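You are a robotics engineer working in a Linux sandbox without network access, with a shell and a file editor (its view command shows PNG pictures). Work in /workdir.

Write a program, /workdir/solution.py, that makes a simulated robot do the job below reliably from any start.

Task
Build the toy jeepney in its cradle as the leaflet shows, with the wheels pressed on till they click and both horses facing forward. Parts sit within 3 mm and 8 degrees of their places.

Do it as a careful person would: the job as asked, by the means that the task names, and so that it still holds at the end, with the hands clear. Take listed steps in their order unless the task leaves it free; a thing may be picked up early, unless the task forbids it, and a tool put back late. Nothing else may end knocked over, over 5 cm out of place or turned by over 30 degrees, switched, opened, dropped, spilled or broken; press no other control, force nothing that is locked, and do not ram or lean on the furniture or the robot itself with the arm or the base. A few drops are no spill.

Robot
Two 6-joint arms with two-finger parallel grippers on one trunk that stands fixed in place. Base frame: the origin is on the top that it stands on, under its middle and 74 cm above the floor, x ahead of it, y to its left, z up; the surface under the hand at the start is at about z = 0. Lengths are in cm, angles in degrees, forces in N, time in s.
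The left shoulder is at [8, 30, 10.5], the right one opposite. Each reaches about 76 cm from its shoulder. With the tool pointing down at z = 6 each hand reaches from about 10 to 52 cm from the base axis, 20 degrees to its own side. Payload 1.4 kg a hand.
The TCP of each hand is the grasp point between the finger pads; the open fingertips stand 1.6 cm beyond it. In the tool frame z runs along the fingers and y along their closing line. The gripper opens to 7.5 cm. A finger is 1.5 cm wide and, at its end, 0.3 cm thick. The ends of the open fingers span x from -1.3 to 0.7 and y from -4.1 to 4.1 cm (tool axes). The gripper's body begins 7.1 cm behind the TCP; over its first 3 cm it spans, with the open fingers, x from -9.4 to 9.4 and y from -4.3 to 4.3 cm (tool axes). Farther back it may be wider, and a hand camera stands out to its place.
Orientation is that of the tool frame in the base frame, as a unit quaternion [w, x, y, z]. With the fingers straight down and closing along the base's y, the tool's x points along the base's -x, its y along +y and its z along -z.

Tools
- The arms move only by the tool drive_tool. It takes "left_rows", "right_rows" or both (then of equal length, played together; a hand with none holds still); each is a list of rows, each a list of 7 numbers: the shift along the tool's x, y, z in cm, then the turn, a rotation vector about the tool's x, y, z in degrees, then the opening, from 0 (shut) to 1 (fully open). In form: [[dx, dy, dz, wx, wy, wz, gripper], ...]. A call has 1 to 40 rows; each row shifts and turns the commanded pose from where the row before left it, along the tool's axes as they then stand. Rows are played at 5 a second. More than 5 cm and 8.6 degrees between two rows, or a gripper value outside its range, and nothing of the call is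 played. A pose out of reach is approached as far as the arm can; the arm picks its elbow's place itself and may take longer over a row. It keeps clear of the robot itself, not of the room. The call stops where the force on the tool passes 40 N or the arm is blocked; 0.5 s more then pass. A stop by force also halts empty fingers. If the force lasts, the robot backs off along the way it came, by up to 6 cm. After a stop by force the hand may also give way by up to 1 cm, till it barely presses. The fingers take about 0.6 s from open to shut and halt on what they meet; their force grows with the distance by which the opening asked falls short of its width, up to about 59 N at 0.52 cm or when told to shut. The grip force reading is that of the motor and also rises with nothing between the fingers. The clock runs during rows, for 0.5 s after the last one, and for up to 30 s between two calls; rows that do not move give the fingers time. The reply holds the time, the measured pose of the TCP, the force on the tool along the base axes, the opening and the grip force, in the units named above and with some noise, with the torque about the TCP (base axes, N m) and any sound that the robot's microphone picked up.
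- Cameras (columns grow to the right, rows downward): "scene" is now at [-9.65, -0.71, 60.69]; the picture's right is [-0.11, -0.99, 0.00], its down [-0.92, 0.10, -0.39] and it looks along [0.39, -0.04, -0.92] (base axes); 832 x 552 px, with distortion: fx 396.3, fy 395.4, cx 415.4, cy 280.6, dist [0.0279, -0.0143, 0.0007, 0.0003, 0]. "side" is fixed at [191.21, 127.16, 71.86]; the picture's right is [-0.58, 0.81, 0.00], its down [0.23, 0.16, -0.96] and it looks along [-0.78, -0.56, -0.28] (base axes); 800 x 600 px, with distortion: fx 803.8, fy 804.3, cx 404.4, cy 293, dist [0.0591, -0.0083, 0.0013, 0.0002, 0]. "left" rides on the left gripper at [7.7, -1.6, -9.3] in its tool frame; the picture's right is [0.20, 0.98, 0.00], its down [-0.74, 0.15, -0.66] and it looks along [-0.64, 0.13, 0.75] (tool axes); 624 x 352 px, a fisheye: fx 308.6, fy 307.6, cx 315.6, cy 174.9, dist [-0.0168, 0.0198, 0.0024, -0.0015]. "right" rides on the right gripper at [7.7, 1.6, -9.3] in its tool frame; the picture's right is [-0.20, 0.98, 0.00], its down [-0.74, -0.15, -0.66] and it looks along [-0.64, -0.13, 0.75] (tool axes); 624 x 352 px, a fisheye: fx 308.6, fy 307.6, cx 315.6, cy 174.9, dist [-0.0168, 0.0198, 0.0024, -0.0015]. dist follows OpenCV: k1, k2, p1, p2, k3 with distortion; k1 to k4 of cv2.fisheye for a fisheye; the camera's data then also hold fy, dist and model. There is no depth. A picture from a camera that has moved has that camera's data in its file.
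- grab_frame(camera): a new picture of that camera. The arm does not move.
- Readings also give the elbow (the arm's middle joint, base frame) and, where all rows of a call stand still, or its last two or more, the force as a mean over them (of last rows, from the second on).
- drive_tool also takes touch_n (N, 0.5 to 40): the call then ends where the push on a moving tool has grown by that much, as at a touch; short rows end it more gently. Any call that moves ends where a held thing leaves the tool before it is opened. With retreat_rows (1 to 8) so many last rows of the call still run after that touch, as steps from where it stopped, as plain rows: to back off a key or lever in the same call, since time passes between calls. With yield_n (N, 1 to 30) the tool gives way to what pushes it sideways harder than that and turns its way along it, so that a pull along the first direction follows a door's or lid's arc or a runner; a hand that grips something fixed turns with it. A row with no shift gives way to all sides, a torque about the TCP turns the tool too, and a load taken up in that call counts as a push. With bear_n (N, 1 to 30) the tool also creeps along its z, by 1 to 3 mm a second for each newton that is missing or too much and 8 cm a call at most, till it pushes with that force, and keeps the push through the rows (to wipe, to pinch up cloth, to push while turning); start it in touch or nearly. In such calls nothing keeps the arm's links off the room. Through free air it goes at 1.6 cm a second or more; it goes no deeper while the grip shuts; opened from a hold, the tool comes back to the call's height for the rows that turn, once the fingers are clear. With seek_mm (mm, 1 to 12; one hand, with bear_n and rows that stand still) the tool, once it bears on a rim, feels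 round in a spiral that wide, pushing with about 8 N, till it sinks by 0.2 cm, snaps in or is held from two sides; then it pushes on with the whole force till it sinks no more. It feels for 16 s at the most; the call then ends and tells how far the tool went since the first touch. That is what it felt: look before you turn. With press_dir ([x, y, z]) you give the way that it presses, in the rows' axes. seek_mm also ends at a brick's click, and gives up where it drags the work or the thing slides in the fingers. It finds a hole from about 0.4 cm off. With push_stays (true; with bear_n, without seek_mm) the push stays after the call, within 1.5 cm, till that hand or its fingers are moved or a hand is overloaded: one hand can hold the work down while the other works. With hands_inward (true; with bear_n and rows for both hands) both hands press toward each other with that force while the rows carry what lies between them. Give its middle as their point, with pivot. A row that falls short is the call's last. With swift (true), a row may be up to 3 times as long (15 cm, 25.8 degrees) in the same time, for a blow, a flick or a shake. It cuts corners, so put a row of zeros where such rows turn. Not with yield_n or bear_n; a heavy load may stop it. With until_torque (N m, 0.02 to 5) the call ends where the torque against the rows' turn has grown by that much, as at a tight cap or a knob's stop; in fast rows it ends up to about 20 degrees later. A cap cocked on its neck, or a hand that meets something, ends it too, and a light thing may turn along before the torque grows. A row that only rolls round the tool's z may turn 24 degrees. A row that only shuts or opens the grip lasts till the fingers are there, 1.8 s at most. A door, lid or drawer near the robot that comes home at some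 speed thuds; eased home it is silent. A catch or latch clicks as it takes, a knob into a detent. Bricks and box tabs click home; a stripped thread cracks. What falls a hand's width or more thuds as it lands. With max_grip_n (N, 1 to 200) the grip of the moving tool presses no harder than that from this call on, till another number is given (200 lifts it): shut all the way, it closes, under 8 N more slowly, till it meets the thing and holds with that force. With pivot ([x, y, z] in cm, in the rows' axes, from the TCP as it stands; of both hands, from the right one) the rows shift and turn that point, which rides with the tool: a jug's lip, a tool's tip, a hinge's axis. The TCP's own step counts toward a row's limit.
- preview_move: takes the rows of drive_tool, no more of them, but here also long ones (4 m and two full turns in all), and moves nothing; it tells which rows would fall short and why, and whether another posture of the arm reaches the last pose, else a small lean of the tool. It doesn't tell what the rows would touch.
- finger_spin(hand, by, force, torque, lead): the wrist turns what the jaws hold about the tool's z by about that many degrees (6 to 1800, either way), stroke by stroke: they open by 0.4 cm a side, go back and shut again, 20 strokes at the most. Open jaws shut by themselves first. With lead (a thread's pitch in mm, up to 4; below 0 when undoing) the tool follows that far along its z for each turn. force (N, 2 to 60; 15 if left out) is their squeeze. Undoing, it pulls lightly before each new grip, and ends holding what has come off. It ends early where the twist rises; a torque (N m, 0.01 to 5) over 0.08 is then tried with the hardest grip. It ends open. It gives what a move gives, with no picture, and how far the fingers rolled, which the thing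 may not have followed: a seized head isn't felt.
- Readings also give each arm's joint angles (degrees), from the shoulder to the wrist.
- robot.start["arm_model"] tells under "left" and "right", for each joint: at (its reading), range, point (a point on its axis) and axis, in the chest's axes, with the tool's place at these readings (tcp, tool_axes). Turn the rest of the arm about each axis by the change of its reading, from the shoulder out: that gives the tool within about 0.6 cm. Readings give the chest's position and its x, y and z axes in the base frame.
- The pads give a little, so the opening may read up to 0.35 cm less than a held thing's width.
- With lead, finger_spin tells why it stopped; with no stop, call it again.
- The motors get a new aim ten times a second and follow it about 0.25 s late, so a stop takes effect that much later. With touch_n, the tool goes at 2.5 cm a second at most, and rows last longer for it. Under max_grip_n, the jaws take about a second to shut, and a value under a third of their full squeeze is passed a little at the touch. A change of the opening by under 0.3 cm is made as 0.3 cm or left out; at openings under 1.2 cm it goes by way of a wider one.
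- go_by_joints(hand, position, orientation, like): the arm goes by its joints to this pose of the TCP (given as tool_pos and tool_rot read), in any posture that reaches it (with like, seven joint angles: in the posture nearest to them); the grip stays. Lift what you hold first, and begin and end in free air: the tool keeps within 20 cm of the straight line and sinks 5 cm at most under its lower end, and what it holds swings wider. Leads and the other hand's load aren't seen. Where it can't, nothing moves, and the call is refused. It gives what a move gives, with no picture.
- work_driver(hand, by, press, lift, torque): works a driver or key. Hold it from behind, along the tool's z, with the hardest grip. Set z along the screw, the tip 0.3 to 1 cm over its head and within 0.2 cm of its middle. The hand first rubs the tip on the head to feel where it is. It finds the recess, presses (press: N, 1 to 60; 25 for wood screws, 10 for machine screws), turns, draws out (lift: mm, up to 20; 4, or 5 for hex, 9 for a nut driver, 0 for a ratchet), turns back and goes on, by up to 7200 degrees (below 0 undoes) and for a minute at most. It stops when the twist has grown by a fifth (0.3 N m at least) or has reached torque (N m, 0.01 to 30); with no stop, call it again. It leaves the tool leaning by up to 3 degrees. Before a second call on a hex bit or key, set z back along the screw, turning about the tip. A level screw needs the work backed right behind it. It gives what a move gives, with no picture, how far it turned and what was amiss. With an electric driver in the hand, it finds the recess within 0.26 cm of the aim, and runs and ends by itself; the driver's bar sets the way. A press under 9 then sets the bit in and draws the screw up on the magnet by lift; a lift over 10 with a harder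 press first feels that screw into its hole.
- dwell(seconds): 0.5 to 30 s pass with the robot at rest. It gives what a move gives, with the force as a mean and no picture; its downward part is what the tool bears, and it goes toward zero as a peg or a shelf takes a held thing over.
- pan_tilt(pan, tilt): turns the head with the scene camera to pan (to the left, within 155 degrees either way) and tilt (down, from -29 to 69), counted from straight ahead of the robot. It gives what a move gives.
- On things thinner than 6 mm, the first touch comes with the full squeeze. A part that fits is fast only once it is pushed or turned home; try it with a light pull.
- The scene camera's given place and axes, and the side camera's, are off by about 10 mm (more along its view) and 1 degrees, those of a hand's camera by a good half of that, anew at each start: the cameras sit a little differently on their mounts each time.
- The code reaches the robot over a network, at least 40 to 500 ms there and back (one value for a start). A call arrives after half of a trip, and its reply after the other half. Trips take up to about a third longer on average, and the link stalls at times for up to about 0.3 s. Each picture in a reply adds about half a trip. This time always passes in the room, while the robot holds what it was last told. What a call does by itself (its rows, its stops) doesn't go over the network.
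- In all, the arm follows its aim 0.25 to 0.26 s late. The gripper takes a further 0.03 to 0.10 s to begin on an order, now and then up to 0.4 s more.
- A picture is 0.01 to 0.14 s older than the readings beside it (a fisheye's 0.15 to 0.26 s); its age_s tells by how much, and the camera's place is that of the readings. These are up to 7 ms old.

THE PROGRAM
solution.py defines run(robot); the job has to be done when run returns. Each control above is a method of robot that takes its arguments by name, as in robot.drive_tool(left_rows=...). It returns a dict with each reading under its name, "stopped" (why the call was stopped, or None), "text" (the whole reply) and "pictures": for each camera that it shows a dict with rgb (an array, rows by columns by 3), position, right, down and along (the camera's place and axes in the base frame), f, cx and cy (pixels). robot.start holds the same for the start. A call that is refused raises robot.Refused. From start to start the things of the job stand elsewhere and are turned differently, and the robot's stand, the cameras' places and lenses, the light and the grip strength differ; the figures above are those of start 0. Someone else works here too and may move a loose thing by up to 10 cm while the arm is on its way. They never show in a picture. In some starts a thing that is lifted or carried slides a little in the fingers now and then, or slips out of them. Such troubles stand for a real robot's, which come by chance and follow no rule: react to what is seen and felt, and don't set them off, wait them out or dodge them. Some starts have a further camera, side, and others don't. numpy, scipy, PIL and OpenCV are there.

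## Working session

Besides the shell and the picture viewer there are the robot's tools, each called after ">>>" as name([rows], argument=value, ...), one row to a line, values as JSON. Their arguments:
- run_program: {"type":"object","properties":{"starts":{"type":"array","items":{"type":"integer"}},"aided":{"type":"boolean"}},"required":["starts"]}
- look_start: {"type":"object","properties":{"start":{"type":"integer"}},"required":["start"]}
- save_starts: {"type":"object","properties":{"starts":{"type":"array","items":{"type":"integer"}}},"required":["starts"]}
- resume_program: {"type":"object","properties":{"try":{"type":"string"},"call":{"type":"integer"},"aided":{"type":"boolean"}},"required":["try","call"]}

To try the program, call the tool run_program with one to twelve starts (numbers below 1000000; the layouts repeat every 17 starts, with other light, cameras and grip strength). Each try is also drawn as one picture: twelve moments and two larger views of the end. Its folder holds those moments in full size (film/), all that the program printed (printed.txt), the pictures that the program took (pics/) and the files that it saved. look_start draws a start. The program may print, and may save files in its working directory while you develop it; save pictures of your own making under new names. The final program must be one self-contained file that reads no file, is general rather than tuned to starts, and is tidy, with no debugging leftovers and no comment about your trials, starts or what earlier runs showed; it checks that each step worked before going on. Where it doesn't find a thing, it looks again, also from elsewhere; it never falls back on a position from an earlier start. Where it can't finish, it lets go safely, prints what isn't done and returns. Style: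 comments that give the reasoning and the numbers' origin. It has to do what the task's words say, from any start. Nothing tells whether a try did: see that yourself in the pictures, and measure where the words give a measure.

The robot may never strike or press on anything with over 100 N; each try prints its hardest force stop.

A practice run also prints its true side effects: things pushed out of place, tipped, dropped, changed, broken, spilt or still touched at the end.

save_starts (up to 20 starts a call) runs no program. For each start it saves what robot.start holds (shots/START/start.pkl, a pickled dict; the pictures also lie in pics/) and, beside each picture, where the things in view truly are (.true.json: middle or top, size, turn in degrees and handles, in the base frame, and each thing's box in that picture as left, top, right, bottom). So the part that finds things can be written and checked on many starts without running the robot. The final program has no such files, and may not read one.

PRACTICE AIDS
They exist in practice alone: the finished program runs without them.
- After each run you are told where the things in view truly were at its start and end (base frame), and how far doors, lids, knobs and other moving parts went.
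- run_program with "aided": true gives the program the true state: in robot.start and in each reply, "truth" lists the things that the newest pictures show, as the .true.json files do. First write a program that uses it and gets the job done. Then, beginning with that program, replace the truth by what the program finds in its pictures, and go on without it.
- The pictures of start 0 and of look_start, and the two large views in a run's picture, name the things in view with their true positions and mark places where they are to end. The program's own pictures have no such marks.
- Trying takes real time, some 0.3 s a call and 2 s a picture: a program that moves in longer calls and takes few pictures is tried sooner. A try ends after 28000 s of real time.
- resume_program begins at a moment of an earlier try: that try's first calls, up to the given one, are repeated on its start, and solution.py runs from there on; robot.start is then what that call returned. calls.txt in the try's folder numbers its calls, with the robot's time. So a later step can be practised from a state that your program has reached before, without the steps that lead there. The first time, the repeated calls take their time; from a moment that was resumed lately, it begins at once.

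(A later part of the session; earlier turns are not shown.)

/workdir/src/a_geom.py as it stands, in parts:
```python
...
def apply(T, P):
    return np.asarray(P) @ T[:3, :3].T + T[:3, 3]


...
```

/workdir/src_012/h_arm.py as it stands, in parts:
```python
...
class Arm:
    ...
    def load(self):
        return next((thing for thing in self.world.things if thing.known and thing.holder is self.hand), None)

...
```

```bash
cd /workdir; export OMP_NUM_THREADS=1 OPENBLAS_NUM_THREADS=1; cat > t34.py <<'E'
import pickle,glob,numpy as np
np.set_printoptions(precision=2,suppress=True,linewidth=170)
D=sum((pickle.load(open(f,'rb')) for f in glob.glob('/tmp/drag*.pkl')),[])
def F(d):
    ri,al,ra=[d[k].astype(float) for k in('rise','al','ra')]; c=8
    w=lambda M,a,b:M[c-a:c+a+1,c-b:c+b+1]
    return dict(N=d['N'],tilt=d['tilt'],roll=abs(d['roll']),turn=abs(d['turn']),rise=ri[c,c],al=al[c,c],almin13=w(al,1,3).min(),risemin13=w(ri,1,3).min(),risemin21=w(ri,2,1).min(),climb=(ra[c:].max(0))[c-2:c+3].min(),concave=min(ra[c,c-3],ra[c,c+3]),
      ahead=d['ahead'],lever=abs(d['lever']),across=d['across'],mu=d['mu'],muf=d['muf']-d['mu'],cz=d['cz'])
if __name__=='__main__':
  for kind in('bench','bonnet'):
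    S=[d for d in D if d['kind']==kind]; g=np.array([d['gain']/(7*np.cos(np.radians(d['turn']))) for d in S]).clip(0,1); tip=np.array([d['tipped'] for d in S]); X=[F(d) for d in S]
    print(kind,len(S),g.mean(),tip.mean(),'peak',np.percentile([d['peak'] for d in S],[50,99]))
    for k in X[0]:
        x=np.array([f[k] for f in X],float); o=np.argsort(x+1e-6*np.random.rand(len(x))); parts=np.array_split(o,6)
        print(f'{k:10s}',np.array([x[p].mean() for p in parts]),'gain',np.array([g[p].mean() for p in parts]),'tip',np.array([tip[p].mean() for p in parts]))
E
python t34.py
```

```text
bench 2024 0.5310016911044836 0.20059288537549408 peak [ 6.22 17.3 ]
N          [2.   2.03 4.   4.16 7.   7.  ] gain [0.5  0.51 0.57 0.53 0.54 0.54] tip [0.19 0.18 0.21 0.2  0.21 0.22]
tilt       [44.81 50.   54.93 58.31 62.27 67.67] gain [0.4  0.45 0.57 0.56 0.6  0.61] tip [0.23 0.2  0.17 0.18 0.22 0.2 ]
roll       [ 29.42  55.92  68.1   80.65  90.   102.86] gain [0.37 0.47 0.55 0.6  0.59 0.61] tip [0.2  0.19 0.2  0.19 0.2  0.23]
turn       [ 5.55 15.   28.62 39.84 50.83 60.  ] gain [0.61 0.63 0.53 0.52 0.46 0.44] tip [0.19 0.2  0.21 0.21 0.2  0.2 ]
rise       [0.12 0.21 0.31 0.43 0.69 1.76] gain [0.68 0.7  0.62 0.6  0.41 0.17] tip [0.18 0.23 0.24 0.21 0.24 0.09]
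al         [0.5  0.65 0.78 0.88 0.95 0.99] gain [0.4  0.4  0.5  0.56 0.65 0.68] tip [0.14 0.16 0.21 0.2  0.24 0.26]
almin13    [0.06 0.37 0.53 0.71 0.87 0.97] gain [0.24 0.38 0.52 0.61 0.69 0.74] tip [0.24 0.18 0.15 0.16 0.19 0.27]
risemin13  [-0.02  0.07  0.12  0.2   0.3   0.54] gain [0.36 0.53 0.6  0.58 0.59 0.53] tip [0.2  0.2  0.18 0.26 0.18 0.19]
risemin21  [0.03 0.09 0.15 0.22 0.34 0.57] gain [0.49 0.6  0.59 0.6  0.51 0.39] tip [0.26 0.21 0.21 0.2  0.17 0.16]
climb      [-0.04  0.09  0.14  0.23  0.37  0.74] gain [0.36 0.62 0.61 0.58 0.55 0.46] tip [0.27 0.22 0.21 0.21 0.16 0.14]
concave    [-1.4  -0.44 -0.21 -0.12 -0.07 -0.02] gain [0.15 0.3  0.57 0.7  0.73 0.73] tip [0.11 0.2  0.21 0.22 0.22 0.24]
ahead      [-4.11 -1.61 -0.51  0.31  1.27  2.53] gain [0.53 0.63 0.69 0.61 0.43 0.3 ] tip [0.2  0.24 0.25 0.18 0.15 0.19]
lever      [0.56 1.49 2.29 2.99 3.79 4.52] gain [0.65 0.66 0.55 0.51 0.46 0.36] tip [0.14 0.11 0.19 0.23 0.26 0.28]
across     [0.32 0.59 0.77 0.88 0.95 0.99] gain [0.5  0.45 0.49 0.52 0.62 0.61] tip [0.11 0.11 0.2  0.23 0.28 0.28]
mu         [0.42 0.49 0.56 0.66 0.74 0.84] gain [0.61 0.58 0.52 0.56 0.52 0.39] tip [0.03 0.06 0.05 0.14 0.37 0.56]
muf        [-0.22 -0.01  0.09  0.18  0.29  0.43] gain [0.45 0.46 0.48 0.53 0.62 0.64] tip [0.52 0.29 0.1  0.14 0.07 0.07]
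cz         [2.08 2.12 2.12 2.13 2.13 2.13] gain [0.49 0.5  0.54 0.53 0.58 0.56] tip [0.19 0.18 0.15 0.22 0.22 0.24]
bonnet 1216 0.35659087602296285 0.007401315789473684 peak [ 9.8  25.07]
N          [2.   2.   3.94 4.   6.42 7.  ] gain [0.27 0.27 0.36 0.39 0.41 0.44] tip [0.   0.   0.01 0.   0.02 0.01]
tilt       [46.06 53.84 59.16 62.91 67.65 72.85] gain [0.24 0.33 0.36 0.43 0.41 0.37] tip [0.   0.   0.01 0.01 0.   0.01]
roll       [ 28.    52.39  66.87  76.48  90.   104.03] gain [0.33 0.35 0.34 0.36 0.39 0.37] tip [0.01 0.   0.01 0.   0.   0.01]
turn       [ 7.54 16.4  30.   44.26 54.06 60.  ] gain [0.4  0.43 0.38 0.31 0.29 0.32] tip [0.01 0.   0.01 0.   0.01 0.  ]
rise       [0.14 0.23 0.33 0.49 0.75 1.74] gain [0.42 0.36 0.45 0.38 0.32 0.21] tip [0.   0.02 0.01 0.   0.   0.  ]
al         [0.5  0.65 0.76 0.87 0.96 0.99] gain [0.18 0.24 0.35 0.41 0.48 0.49] tip [0.01 0.   0.01 0.   0.01 0.  ]
almin13    [-0.43  0.11  0.35  0.51  0.7   0.9 ] gain [0.34 0.27 0.25 0.34 0.45 0.51] tip [0.01 0.   0.   0.02 0.   0.  ]
risemin13  [-0.26  0.02  0.09  0.15  0.24  0.56] gain [0.32 0.26 0.4  0.39 0.42 0.34] tip [0.01 0.   0.   0.01 0.01 0.  ]
risemin21  [-0.12  0.05  0.1   0.16  0.26  0.6 ] gain [0.37 0.32 0.36 0.41 0.4  0.28] tip [0.01 0.01 0.   0.02 0.   0.  ]
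climb      [-0.09  0.06  0.12  0.18  0.32  0.83] gain [0.2  0.31 0.42 0.43 0.43 0.35] tip [0.01 0.   0.02 0.01 0.   0.  ]
concave    [-1.4  -0.48 -0.26 -0.14 -0.07  0.  ] gain [0.14 0.24 0.36 0.44 0.49 0.48] tip [0.   0.01 0.02 0.   0.   0.  ]
ahead      [-3.34 -2.3  -1.27 -0.14  0.75  1.74] gain [0.39 0.37 0.28 0.29 0.4  0.41] tip [0.   0.   0.   0.   0.02 0.02]
lever      [0.5  1.44 2.14 2.82 3.59 4.94] gain [0.56 0.53 0.46 0.36 0.16 0.08] tip [0.02 0.   0.   0.   0.   0.  ]
across     [0.18 0.45 0.65 0.81 0.93 0.99] gain [0.43 0.31 0.27 0.31 0.37 0.45] tip [0.01 0.01 0.01 0.   0.   0.  ]
mu         [0.44 0.48 0.58 0.69 0.75 0.84] gain [0.5  0.51 0.31 0.3  0.28 0.24] tip [0.   0.   0.   0.01 0.   0.03]
muf        [-0.16 -0.04  0.11  0.2   0.32  0.46] gain [0.22 0.26 0.25 0.36 0.5  0.55] tip [0.01 0.02 0.   0.   0.   0.  ]
cz         [1.41 3.31 3.39 4.   4.   4.01] gain [0.09 0.25 0.31 0.5  0.49 0.49] tip [0.   0.   0.   0.01 0.01 0.01]
```

```bash
cd /workdir; export OMP_NUM_THREADS=1 OPENBLAS_NUM_THREADS=1; cat > t35.py <<'E'
from t34 import *
from scipy.optimize import minimize
def G(d):
    ri,al,ra=[d[k].astype(float) for k in('rise','al','ra')]; c=8; w=lambda M,a,b:M[c-a:c+a+1,c-b:c+b+1]
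    return dict(one=1,N=np.log(d['N']/4),al=al[c,c],al2=w(al,2,2).min().clip(0,1),rise1=w(ri,1,1).min().clip(0,.4),rise2=w(ri,2,2).min().clip(0,.3),cliff2=min(-w(ra,2,2).min(),1),cliff3=min(-w(ra,3,3).min(),1.5),lever=abs(d['lever']),ahead=max(d['ahead'],0),behind=max(-d['ahead'],0),turn=abs(d['turn'])/60,tilt=d['tilt']/20-3,muf=max(d['muf']-d['mu'],0))
for kind in('bench','bonnet'):
  for keys in (None,['one','al','rise1','cliff3','lever','muf']):
    S=[d for d in D if d['kind']==kind and d['mu']<.75]; g=np.array([d['gain']/(7*np.cos(np.radians(d['turn']))) for d in S]).clip(0,1); X=[G(d) for d in S]; keys=keys or list(X[0]); X=np.array([[x[k] for k in keys] for x in X],float)
    f=lambda w:(np.logaddexp(0,X@w)-g*(X@w)).sum()+.05*w@w; r=minimize(f,np.zeros(len(keys))); p=X[:,:-1]@r.x[:-1]; o=np.argsort(-p)
    print(kind,f'{r.fun/len(g):.3f}',{k:round(float(v),1) for k,v in zip(keys,r.x)},'top',[round(float(g[o[:int(len(o)*q)]].mean()),2) for q in(.03,.1,.3)])
E
python t35.py
```

```text
bench 0.515 {'one': 1.3, 'N': 0.1, 'al': 0.9, 'al2': 1.6, 'rise1': -3.0, 'rise2': 0.9, 'cliff2': -1.4, 'cliff3': -0.3, 'lever': -0.3, 'ahead': -0.4, 'behind': -0.1, 'turn': -0.7, 'tilt': -0.0, 'muf': 1.6} top [0.89, 0.89, 0.86]
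bench 0.544 {'one': -0.2, 'al': 3.3, 'rise1': -1.8, 'cliff3': -1.6, 'lever': -0.4, 'muf': 1.7} top [0.82, 0.84, 0.83]
bonnet 0.512 {'one': -0.7, 'N': 0.8, 'al': 2.0, 'al2': -0.1, 'rise1': 0.7, 'rise2': 1.1, 'cliff2': -1.4, 'cliff3': 0.1, 'lever': -0.6, 'ahead': -0.2, 'behind': -0.2, 'turn': -0.3, 'tilt': 0.3, 'muf': 3.6} top [0.81, 0.79, 0.69]
bonnet 0.536 {'one': -0.8, 'al': 1.7, 'rise1': 0.5, 'cliff3': -0.7, 'lever': -0.6, 'muf': 3.1} top [0.66, 0.7, 0.64]
```

```bash
cd /workdir; export OMP_NUM_THREADS=1 OPENBLAS_NUM_THREADS=1; cat > hops.py <<'E'
import sys,glob,collections,numpy as np
from scipy.spatial.transform import Rotation as Ro
out=collections.defaultdict(list)
for d in sorted(sum((glob.glob(f'/workdir/runs/{a}*') for a in sys.argv[1:]),[])):
    kind=None; s=d.split('start')[1]
    for l in open(d+'/log.txt'):
        w=l.split()
        if kind and ('CHECKPOINT' in w or 'END' in w or 'SETBACK' in w or 'MOVE' in w):
            if cnt: out[kind].append((e,f"{s}:{cnt}{'F'*('SETBACK' in w)}"))
            kind=None
        if 'MOVE' in w: kind=w[4]; cnt=0; e=-(Ro.from_rotvec(np.radians([float(x) for x in w[13:16]])).apply([-.6,0,.79]))[2]
        elif kind and 'hover' in w: cnt+=1
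for k,v in out.items():
    g=collections.defaultdict(list)
    for e,x in sorted(v): g[round(e,1)].append(x)
    print(k,' | '.join(f'e{e} '+' '.join(x) for e,x in g.items()))
E
python hops.py 011 012
```

```text
panel e0.4 0:2 17:1 21:1 25:1 4:2 | e0.5 7:6 0:1 17:1 21:1 22:1 25:1 30:1 30:1 | e0.6 7:8F | e0.7 10:1 10:1 18:1 18:1 1:2 1:3 22:1 4:1 7:1 7:8F
roof e0.4 30:1 | e0.5 0:1 17:1 21:1 22:1 4:1 4:7F 4:7F 4:8F 4:8F | e0.6 1:7 | e0.7 4:2F 10:1 | e0.8 18:1 1:8F
sign e0.0 21:6 | e0.2 0:1 | e0.4 17:5 18:6 | e0.5 22:6 | e0.9 10:5
wheel e0.8 1:1 1:1 1:3 1:3 7:1 7:1 7:1 7:1 1:1
bench e0.0 33:8F 20:3 3:8F 31:8F 33:8F 8:1 | e0.1 3:8 3:8F 3:8F 3:8F 3:8F 3:8F | e0.2 20:1 8:1 | e0.4 26:1 7:1 | e0.5 19:1 2:1 6:1 | e0.7 31:8F 31:1 16:1 30:1 31:8F 1:2 26:2 30:1 31:1 31:8F 33:1 33:1 5:1 6:2 | e0.8 18:1 18:1 1:1 7:1
windscreen e0.2 25:1 8:1 | e0.4 21:1 31:1 | e0.5 22:1 | e0.8 17:1 18:1 1:1 7:1 | e0.9 6:1
bonnet e0.0 33:3 | e0.2 26:3 | e0.5 22:1 25:1 7:2 8:1 | e0.7 10:2 20:2 37:1 | e0.8 18:1 19:1 1:3 2:3 6:1
horse e0.0 8:1 | e0.2 33:7 19:1 25:1 26:3 | e0.4 20:3 | e0.5 6:1 | e0.7 10:2 10:8F 18:1 18:2 19:1 20:2 25:1 26:1 8:1 10:1 | e0.8 6:1
```

```bash
cd /workdir; wc -l src/*.py; cat solution.py; cat ed.py; cat devrun.py
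```

```text
   176 src/a_geom.py
   134 src/b_kit.py
   267 src/c_vision.py
    75 src/d_arm.py
   180 src/e_belief.py
   196 src/f_world.py
   139 src/g_plan.py
   142 src/h_arm.py
   110 src/i_grips.py
   204 src/j_planner.py
   227 src/k_scout.py
   306 src/l_builder.py
  2156 total
import sys,os; sys.path.insert(0,'/workdir')
os.environ['OMP_NUM_THREADS']=os.environ['OPENBLAS_NUM_THREADS']='1'
import devrun,load
from devrun import *
cv2.setNumThreads(1)
A=list(range(14))
PLAN={19:[4,5,7,12,13],20:[4,5,7,13,12],37:[7,13,4,5],22:[7,6,8,9,10,11],26:[7,4,5,12,13],30:[4,5,8,9,10,11],31:[4,5,6,7,12,13],33:[4,5,7,13],21:[6,8,9,10,11,4],25:[6,7,13,12,8,9],18:A[4:],17:[6,8,9,10,11]}
def run(robot):
    k=int(os.getcwd().split('start')[-1].split('_')[0])
    if k==37: load.SKEW_IN_SLOT=0
    if k in(17,21):
        rel=Builder.release
        def release(B,arm,seat):
            if arm.load.kind=='roof' and seat.holder is not None:
                for dx in(0,.5,1,0,-.5,-1,0):
                    arm.glide(seat_pose(seat)@shift(dx,0,.08)@inv(arm.load.local),.25); devrun.log('ROOFX',dx); hook('seated',B,arm,seat); B.look(arm,arm.load)
            return rel(B,arm,seat)
        Builder.release=release
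    main(robot,PLAN.get(k,A),45)
def sub(f,a,b,n=1):
    f='/workdir/src/'+[x for x in __import__('os').listdir('/workdir/src') if x.startswith(f)][0] if len(f)==1 else f
    s=open(f).read(); assert s.count(a)>=1,(f,a); assert n!=1 or s.count(a)==1,(f,a,s.count(a)); open(f,'w').write(s.replace(a,b))
"""Development harness: logging, overlays, checkpoints."""
import load,pickle,time,os,traceback
from load import *
class Rec:
    def __init__(s,robot): s.r=robot; s.start=robot.start; s.Refused=robot.Refused; s.n=0; s.t0=time.time(); s.limit=1e18; s.truth={}; s.clock=0; s.f=open('rec.pkl','wb'); s.note(robot.start); pickle.dump(('start',None,robot.start),s.f)
    def note(s,r):
        s.clock=r.get('clock',s.clock)
        if 'truth' in r: s.truth=r['truth']
    def __getattr__(s,k):
        if k.startswith('__'): raise AttributeError(k)
        def call(**a):
            if time.time()>s.limit or os.path.exists('/workdir/STOP'): raise TimeUp
            r=getattr(s.r,k)(**a); s.n+=1; s.note(r); pickle.dump((k,a,r),s.f); s.f.flush(); return r
        return call
LOG=None; R=None
def log(*a): print(*a,file=LOG,flush=True)
def f(v,n=2): return ' '.join(f'{x:.{n}f}' for x in np.ravel(v))
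def fT(T): d=untwist(T); return f(d[:3])+' | '+f(d[3:]/DEG,1)
TRK=[]
def vs_truth(B,things):
    """believed minus true middle, in the chassis frame"""
    ch=[t for t in R.truth if 'chassis' in t['name']]
    if ch: R.ch=ch[0]
    if not things or 'ch' not in R.__dict__: return ''
    C=flat(*R.ch['centre'][:2],R.ch['yaw']*DEG); th=things[0]; c=[t for t in R.truth if NAMES.get(t['name'])==th.kind]
    if not c or not th.known: return ''
    p=apply(inv(B.chassis.pose)@th.pose,th.shape.centre)-(B.chassis.shape.centre[0],0,0); t=min(c,key=lambda t:np.linalg.norm(apply(inv(C),t['centre'])-p))
    return '|| true '+f(apply(inv(C),t['centre']),1)+f" yaw {t['yaw']-R.ch['yaw']:.0f} err "+f(p-apply(inv(C),t['centre']))+('' if R.ch['centre'][2]==3.8 else f" CHASSIS z {R.ch['centre'][2]}")
def hook(what,*a):
    t=f'{R.n:4d} {R.clock:6.1f} {(time.time()-R.t0)/60:5.1f}m'
    if what=='play':
        arm,rows,o=a; r=arm.reply; n=arm.name; extra=[l for l in r['text'].split('\n') if not l.startswith(('left','right','clock','chest','head','truth'))]
        log(t,n[0],f'rows {len(rows)}',{k:v for k,v in o.items() if k!='press_dir'} or '','lag',fT(inv(arm.reading)@arm.command),'F',f(r[n+'_ft_force'],0),'w',arm.width,r['stopped'] or '',' '.join(extra)[:300])
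    elif what=='track':
        W,shot,th,m,found=a
        if m.length: TRK.append(f"{getattr(th,'kind','hand')}{'' if found else '!'} {m.score:.2f}/{m.surprise:.1f}/{m.length:.0f}")
    elif what=='look':
        B,shot,things,found=a; log(t,'  look',', '.join(TRK),vs_truth(B,things)); TRK.clear()
        pickle.dump((shot.view.image.clip(0,255).astype(np.uint8),shot.hand.lens,[(sh.solids,T) for sh,T in B.world.scene(shot.hand)]),open(f'o{R.n:04d}.pkl','wb'))
    elif what=='fit':
        W,shot,th,m,place=a; log(t,'  fit',th.kind,f(m.lying[:2,3],0),f'{yaw_of(m.lying)/DEG:.0f} {m.score:.2f}/{m.evidence:.1f}')
    elif what=='move':
        B,m=a; TRK.clear(); log(t,'MOVE',m.part.kind,m.hand.name,f'cost {m.cost:.1f}','grip',fT(m.grip),'skew',f(rotvec(m.skew[:3,:3])/DEG,0),'to',getattr(m.seat and m.seat.holder,'kind','table'))
    elif what=='gripped':
        B,arm,m=a; log(t,'  gripped',arm.width,'of',m.width,'off',fT(inv(m.part.pose@m.grip@m.skew)@arm.hand.pose))
    elif what in('seated','hover'):
        B,arm,seat=a; log(t,'  '+what,fT(inv(seat_pose(seat))@arm.load.pose),'in hand',fT(arm.load.local))
    elif what=='left':
        B,part,seat=a; log(t,'  LEFT',part.kind,fT(inv(seat_pose(seat))@part.pose))
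    else: log(t,'  ',what,*[x if isinstance(x,(str,int)) else f(x) for x in a if isinstance(x,(str,int,float,np.ndarray))])
def begin(robot):
    global LOG,R
    LOG=open('log.txt','w'); R=Rec(robot); TR['hook']=hook; return R
def save(B,name):
    for a in B.arms.values(): a.robot=None; a.reply={k:v for k,v in a.reply.items() if k not in('pictures','truth')}
    pickle.dump((B,R.n),open(f'ck_{name}.pkl','wb')); log('CHECKPOINT',name,'call',R.n)
    for a in B.arms.values(): a.robot=R
def restore(path):
    B,R.n=pickle.load(open(path,'rb'))
    for a in B.arms.values(): a.robot=R
    return B
class TimeUp(BaseException): pass
def main(robot,order=None,minutes=1e9):
    R=begin(robot); R.limit=time.time()+60*minutes
    try:
        B=Builder(R); B.survey(); steps=B.steps()
        for k in order or range(len(steps)):
            part,seat=steps[k]; save(B,k)
            try: B.mount(part,seat)
            except Exception as e:
                log(traceback.format_exc()); print(k,part.kind,repr(e))
                if not isinstance(e,Setback) or any(a.load for a in B.arms.values()): break
    except TimeUp: print('time up')
    log('END real',time.time()-R.t0,'cpu',time.process_time())
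_route=Space.route
def _dbg(S,a,b,*x):
    r=_route(S,a,b,*x)
    if r is None:
        log('NOWAY',S.hand.name,a/DEG,b/DEG,'clear',S.clearance(np.array([a,b])),'room',S.hand.links.room(np.array([a,b]))/DEG,'\n exits',S.clearance(np.array(S.exits(a))),S.clearance(np.array(S.exits(b))),S.hand.pose_at(a)[:3,3],S.hand.pose_at(b)[:3,3])
        c,rad=arm_balls(S.hand,np.array([a,b]),S.width,S.load)
        for sh,T in S.bodies:
            g=[gaps(x,rad,[(sh,T)]) for x in c]
            if min(map(min,g))<1: log('   near',[k for k,v in SHAPES.items() if v is sh],[f'{x.min():.2f} ball {x.argmin()}/{len(x)}' for x in g])
    return r
Space.route=_dbg
```

```bash
cd /workdir; cat src/a_geom.py src/b_kit.py
```

```text
import collections
import functools
import itertools

import cv2
import numpy as np
from scipy.ndimage import minimum_filter
from scipy.sparse.csgraph import dijkstra
from scipy.spatial import cKDTree
from scipy.spatial.transform import Rotation

# ----------------------------------------------------------------------------------------------
# Poses are 4 x 4 matrices; lengths are in cm and angles in radians unless a name says degrees.
# ----------------------------------------------------------------------------------------------
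DEG = np.pi / 180
UP = np.array([0.0, 0.0, 1.0])


def rot(v):
    return cv2.Rodrigues(np.asarray(v, float))[0]


def rotvec(R):
    return Rotation.from_matrix(R).as_rotvec()


def pose(R=None, p=(0, 0, 0)):
    T = np.eye(4)
    if R is not None:
        T[:3, :3] = R
    T[:3, 3] = p
    return T


def shift(x, y=None, z=None):
    return pose(None, x if y is None else (x, y, z))


def flat(x, y, yaw, z=0.0):
    return pose(rot([0, 0, yaw]), (x, y, z))


def inv(T):
    return pose(T[:3, :3].T, -T[:3, :3].T @ T[:3, 3])


def apply(T, P):
    return np.asarray(P) @ T[:3, :3].T + T[:3, 3]


def twist(d):
    """The pose for a small step d = (shift, rotation vector)."""
    return pose(rot(d[3:]), d[:3])


def untwist(T):
    return np.r_[T[:3, 3], rotvec(T[:3, :3])]


def adjoint(T):
    """Turns a small step in T's own axes into the same step in the axes that T is given in."""
    R = T[:3, :3]
    return np.block([[R, np.cross(T[:3, 3], R.T).T], [np.zeros((3, 3)), R]])


def yaw_of(T):
    return np.arctan2(T[1, 0] - T[0, 1], T[0, 0] + T[1, 1])


def unit(v):
    return v / (np.linalg.norm(v, axis=-1, keepdims=True) + 1e-12)


# ----------------------------------------------------------------------------------------------
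# Shapes: every thing is a union of convex solids, each with a colour class.
# ----------------------------------------------------------------------------------------------
TABLE, BLACK, CHROME, WOOD, RED, YELLOW, BLUE, GREEN, ANY, FINGER, PAPER, LIGHT, CREAM = range(13)


def prism(outline, axis, lo, hi, colour, far=None, smooth=False):
    """An outline in the two other axes, drawn out along `axis`; `far` is its shape at `hi`."""
    rings = [np.insert(np.array(o, float), axis, v, axis=1)
             for o, v in ((outline, lo), (outline if far is None else far, hi))]
    return rings[0], rings[1], colour, smooth


def box(x0, x1, y0, y1, z0, z1, colour):
    return prism([(x0, y0), (x1, y0), (x1, y1), (x0, y1)], 2, z0, z1, colour)


def rod(centre, radius, axis, lo, hi, colour, far=None, sides=12):
    a = (np.arange(sides) + 0.5) * 2 * np.pi / sides
    ring = np.c_[np.cos(a), np.sin(a)] / np.sqrt(np.cos(np.pi / sides))
    return prism(centre + radius * ring, axis, lo, hi, colour,
                 centre + (far or radius) * ring, smooth=True)


def mirroring(floor, outside, top=CHROME):
    """The colours of a chrome box's faces: upright ones show the floor that lies before them."""
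    return [floor, floor, outside, floor, top, top]


def socket(x, y, half_x, half_y, wall, z0, z1, floor, top=CHROME, flush=0):
    """Four walls round an opening. The one towards y = `flush` stands at the floor's very edge."""
    X, Y = half_x + wall, half_y + wall
    return [box(x - X, x + X, y + s * half_y, y + s * Y, z0, z1, mirroring(floor, top if s == flush else floor, top))
            for s in (-1, 1)] + \
           [box(x + s * half_x, x + s * X, y - half_y, y + half_y, z0, z1, mirroring(floor, floor, top)) for s in (-1, 1)]


def moved(solids, T):
    return [(apply(T, a), apply(T, b), *rest) for a, b, *rest in solids]


class Shape:
    """The faces of some solids, for casting rays, and their edges, for matching with pictures."""

    def __init__(self, solids):
        self.solids = solids
        normals, offsets, colours, first, edges = [], [], [], [], []
        for index, (a, b, colour, smooth) in enumerate(solids):
            n, k = len(a), sum(map(len, normals))
            a1, b1 = np.roll(a, -1, 0), np.roll(b, -1, 0)
            N = unit(np.vstack([np.cross(b1 - a, b - a1), np.cross(a, a1).sum(0), np.cross(b, b1).sum(0)]))
            on = np.vstack([(a + a1 + b + b1) / 4, a.mean(0), b.mean(0)])
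            N *= np.sign(((on - (a + b).mean(0) / 2) * N).sum(1))[:, None]
            normals.append(N)
            offsets.append((N * on).sum(1))
            colours += list(np.broadcast_to(colour, n + 2))
            first.append(k)
            for i in range(n):
                edges += [(a[i], a1[i], k + i, k + n, False, index), (b[i], b1[i], k + i, k + n + 1, False, index),
                          (a[i], b[i], k + i, k + (i - 1) % n, smooth, index)]
        self.normal, self.offset = np.vstack(normals), np.concatenate(offsets)
        self.colour, self.first = np.array(colours), np.array(first + [len(colours)])
        self.a, self.b, self.face1, self.face2, self.smooth, self.owner = map(np.array, zip(*edges))
        corners = [np.vstack(s[:2]) for s in solids]
        self.lo, self.hi = np.array([c.min(0) for c in corners]), np.array([c.max(0) for c in corners])
        self.centre = (self.lo.min(0) + self.hi.max(0)) / 2
        self.radius = np.linalg.norm(self.hi.max(0) - self.centre)

    def cast(self, eye, rays):
        """Distance to the first face that each unit ray meets (inf for none), and that face."""
        depth, face = np.full(len(rays), np.inf), np.zeros(len(rays), int)
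        step = 1 / (rays.T + 1e-12)
        near, far = np.zeros((len(self.lo), len(rays))), np.inf
        for k in range(3):
            t0, t1 = np.outer(self.lo[:, k] - eye[k], step[k]), np.outer(self.hi[:, k] - eye[k], step[k])
            near, far = np.maximum(near, np.minimum(t0, t1)), np.minimum(far, np.maximum(t0, t1))
        in_bounds = near <= far
        for s in np.flatnonzero(in_bounds.any(1)):
            i, f = np.flatnonzero(in_bounds[s]), slice(self.first[s], self.first[s + 1])
            slope = rays[i] @ self.normal[f].T + 1e-12
            t = (self.offset[f] - self.normal[f] @ eye) / slope
            entries = np.where(slope < 0, t, -np.inf)
            entry = entries.max(1)
            hit = (entry < np.where(slope > 0, t, np.inf).min(1)) & (entry > 0) & (entry < depth[i])
            depth[i[hit]], face[i[hit]] = entry[hit], entries[hit].argmax(1) + self.first[s]
        return depth, face

    def distance(self, P):
        """Distance of points from the shape: exact for boxes, else it errs on the small side."""
        to_faces = np.maximum.reduceat(P @ self.normal.T - self.offset, self.first[:-1], axis=1)
        to_box = sum(np.maximum(np.abs(P[:, k, None] - (lo + hi) / 2) - (hi - lo) / 2, 0) ** 2
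                     for k, (lo, hi) in enumerate(zip(self.lo.T, self.hi.T)))
        return np.where(to_faces > 0, np.maximum(to_faces, np.sqrt(to_box)), to_faces).min(1)

    def skin(self):
        """Points along all edges, about a centimetre apart."""
        spacing = 1.2
        counts = np.ceil(np.linalg.norm(self.b - self.a, axis=1) / spacing).astype(int) + 1
        P = np.vstack([np.linspace(a, b, n) for a, b, n in zip(self.a, self.b, counts)])
        cells = np.rint(P / (0.7 * spacing))
        outer_first = np.argsort(-np.linalg.norm(P - self.centre, axis=1))
        return P[outer_first][np.unique(cells[outer_first], axis=0, return_index=True)[1]]


# ----------------------------------------------------------------------------------------------
# The kit, as measured from close pictures. Each part's frame has the jeepney's front towards -x
# and z = 0 at its underside; a wheel's origin is its middle, with the hub towards +y.
# ----------------------------------------------------------------------------------------------
SIDES = (-1, 1)
DECK, RAIL_TOP, WALL = 4.78, 5.49, 0.23
AXLES_X, AXLE_Z, AXLE_TIP, COLLAR = (-8.9, 7.1), 3.0, 5.4, 4.33
BOARD_TOP = 0.8


def chassis_solids():
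    solids = [box(-12.57, 12.3, -4.17, 4.17, 3.65, DECK, BLACK),
              box(-13.36, -12.76, -4.46, 4.46, 3.5, 4.4, CHROME),      # bumper
              box(12.3, 13.38, -1.72, 1.72, 3.75, 3.95, CHROME),        # rear step
              box(-11.55, 11.37, -2.6, 2.6, 0, 1.94, WOOD),            # cradle
              box(-11.55, 11.37, -2.6, 2.6, 1.94, 3.65, ANY)]
    solids += socket(-4.39, 0, 0.47, 3.17, WALL, DECK, RAIL_TOP, BLACK)
    for s in SIDES:
        solids += socket(4.19, s * 3.55, 7.61, 0.47, WALL, DECK, RAIL_TOP, BLACK, flush=s)
        for x in AXLES_X:
            solids += [box(x - 0.7, x + 0.7, s * 2.6, s * 4.2, 2.28, 3.65, BLACK),
                       rod((x, AXLE_Z), 0.57, 1, s * 4.2, s * COLLAR, CHROME),
                       rod((x, AXLE_Z), 0.26, 1, s * COLLAR, s * AXLE_TIP, CHROME, 0.22, 8)]
    for peg in [(2.2, 1.95), (2.2, -1.95), (9.2, 1.95), (9.2, -1.95), (-10.6, 0), (-6.8, 0)]:
        solids += [rod(peg, 0.29, 2, DECK, 5.39, WOOD, sides=10), rod(peg, 0.29, 2, 5.39, 5.62, WOOD, 0.18, 10)]
    return solids


def board_slots(side):
    """Kind, place and half opening of the slots in the parts board on that side of the chassis."""
    def slot(kind, x, y, degrees, z, half):
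        return kind, flat(x, side * y, degrees * DEG, z), half
    hub_out = 0 if side > 0 else 180
    return [slot("wheel", -8.5, -4.0, hub_out, 3.0, (1.76, 0.84)), slot("wheel", 0, -4.0, hub_out, 3.0, (1.76, 0.84)),
            slot("panel", -4.0, 4.0, 0, BOARD_TOP, (7.66, 0.49)),
            slot("horse", 9.55, 4.8, 90 * side, BOARD_TOP, (0.48, 1.04)),
            slot("windscreen", 9.5, -3.0, 0, BOARD_TOP, (0.5, 3.2))]


def board_solids(side):
    solids = [box(-12.42, 12.42, -6.43, 6.43, 0, BOARD_TOP, WOOD)]
    for _, T, half in board_slots(side):
        solids += socket(*T[:2, 3], *half, WALL, BOARD_TOP, 1.52, WOOD, WOOD)
    return solids


def bonnet_solids():
    solids = [box(-3.47, 3.57, -2.73, 2.73, 0, 3.31, RED), box(-3.63, -3.47, -1.49, 1.49, 0.53, 2.9, ANY)]
    for s in SIDES:
        solids += [box(-2.86, 2.71, s * 2.73, s * 5.59, 0.78, 1.02, YELLOW),
                   rod((s * 2.16, 2.2), 0.47, 0, -3.75, -3.47, CHROME)]
        solids += socket(-1.79, s * 1.6, 1.02, 0.51, 0.2, 3.31, 4.0, RED)
    return solids


def roof_solids():
    solids = [box(-8.94, 8.94, -4.29, 4.29, 0.54, 1.16, BLUE), box(-2.54, 5.3, -1.96, 1.96, 1.16, 2.87, WOOD)]
    solids += [box(x - 0.14, x + 0.14, -1.98, 1.98, 1.16, 2.89, BLACK) for x in (-0.81, 3.64)]
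    solids += socket(-7.08, 0, 0.47, 2.73, WALL, 1.16, 1.74, BLUE)
    for s in SIDES:
        solids += [box(-8.59, 9.0, s * 4.04, s * 4.3, 0, 0.54, YELLOW),
                   box(-5.65, 8.29, s * 3.83, s * 4.17, 1.16, 1.62, mirroring(BLUE, CHROME))]
    return solids


def panel_solids():
    bands = [(0, 0.8, ANY), (0.8, 2.23, RED), (2.23, 2.55, YELLOW), (2.55, 3.18, CHROME), (5.47, 6.17, YELLOW)]
    return [box(-7.46, 7.46, -0.33, 0.33, *band) for band in bands] + \
           [box(x - 0.25, x + 0.25, -0.33, 0.33, 3.18, 5.47, CHROME) for x in (-7.21, -3.6, 0, 3.6, 7.21)]


def windscreen_solids():
    return [box(-0.33, 0.33, -3.03, 3.03, 0, 3.61, RED), box(-0.33, 0.33, -3.03, 3.03, 5.65, 6.15, RED),
            box(-0.1, 0.1, -2.7, 2.7, 3.61, 5.65, ANY)] + \
           [box(-0.33, 0.33, y - 0.18, y + 0.18, 3.61, 5.65, CHROME) for y in (-2.85, 0, 2.85)]


def wheel_solids():
    shoulders = [rod((0, 0), 2.18, 1, s * 0.5, s * 0.67, BLACK, 1.92, 24) for s in SIDES]
    return [rod((0, 0), 2.18, 1, -0.5, 0.5, BLACK, sides=24), *shoulders,
            rod((0, 0), 1.33, 1, 0.67, 0.7, YELLOW, sides=16), rod((0, 0), 0.79, 1, 0.7, 0.73, CHROME)]


def horse_solids():
    outlines = [[(-1.05, 0.55), (-0.6, 0.55), (-0.6, 1.4), (-1.05, 1.4)],      # forelegs
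                [(0.5, 0.55), (0.9, 0.55), (0.9, 1.4), (0.5, 1.4)],            # hind legs
                [(-1.05, 1.4), (0.9, 1.4), (0.9, 2.35), (-1.05, 2.35)],        # body
                [(-1.05, 2.35), (-0.3, 2.35), (-0.9, 3.52), (-1.12, 2.8)],     # neck
                [(-1.7, 2.9), (-1.45, 2.6), (-1.12, 2.8), (-0.9, 3.52)],       # head
                [(0.9, 1.8), (1.38, 1.25), (1.42, 1.55), (0.9, 2.25)]]         # tail
    return [box(-0.9, 0.9, -0.38, 0.38, 0, 0.55, CHROME)] + [prism(o, 1, -0.29, 0.29, CHROME) for o in outlines]


SHAPES = {kind: Shape(solids) for kind, solids in {
    "chassis": chassis_solids(), "left board": board_solids(1), "right board": board_solids(-1),
    "bonnet": bonnet_solids(), "roof": roof_solids(), "panel": panel_solids(),
    "windscreen": windscreen_solids(), "horse": horse_solids(), "wheel": wheel_solids(),
    "bench": [box(-4.97, 4.97, -0.78, 0.78, 0, 1.23, WOOD), box(-4.91, 4.91, -0.74, 0.74, 1.23, 2.12, GREEN)],
    "sign": [box(-0.33, 0.33, -2.56, 2.56, 0, 2.59, CREAM)],
    "leaflet": [prism([(-9.65, 0), (9.65, 0), (5.6, 26.5), (5.3, 26.5)], 1, -21, 21, PAPER)],
}.items()}


def resting(kind, degrees):
    """The pose of a part that lies on the table over the origin, turned by this rotation vector."""
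    shape, R = SHAPES[kind], rot(np.array(degrees) * DEG)
    middle = R @ shape.centre
    return pose(R, (-middle[0], -middle[1], -(shape.a @ R[2]).min()))


# The robot's own bodies that show in pictures: the fingers' slides, an arm's foot, the head's pole.
SLIDES = Shape([box(-9.0, 0.6, -4.5, 4.5, -9.0, -6.2, FINGER)])
FOOT = Shape([box(-3.8, 3.8, -10.2, 10.2, 0, 0.6, FINGER), rod((0, 0), 5.2, 2, 0.6, 14, FINGER)])
POLE = Shape([rod((0, 0), 4.6, 2, 0, 4.5, ANY), rod((0, 0), 3.4, 2, 4.5, 11, FINGER),
              prism([(-3, -2), (1.5, -2), (1.5, 2), (-3, 2)], 2, 11, 66, FINGER,
                    [(-17, -2), (-12, -2), (-12, 2), (-17, 2)])])


OPEN = 7.5
PAD = np.array([-0.1, 0, 0.9])      # the point between the pads, near their tips, that goes on a part


def hand_shape(width):
    """Both fingers in the tool frame: wedges with a straight front edge at +x."""
    sections = [(1.6, -0.68, 0, 0.29), (-1.04, -2.92, 0.06, 0.73), (-4.7, -6.25, 0.3, 2.25), (-6.6, -8.6, 0.3, 2.6)]
    solids = []
    for s in SIDES:
        rings = [[(x, s * (width / 2 + y)) for x, y in ((0.54, inner), (0.54, outer), (back, outer), (back, inner))]
                 for _, back, inner, outer in sections]
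        solids += [prism(rings[k], 2, sections[k][0], sections[k + 1][0], FINGER, rings[k + 1]) for k in range(3)]
    return Shape(solids)
```

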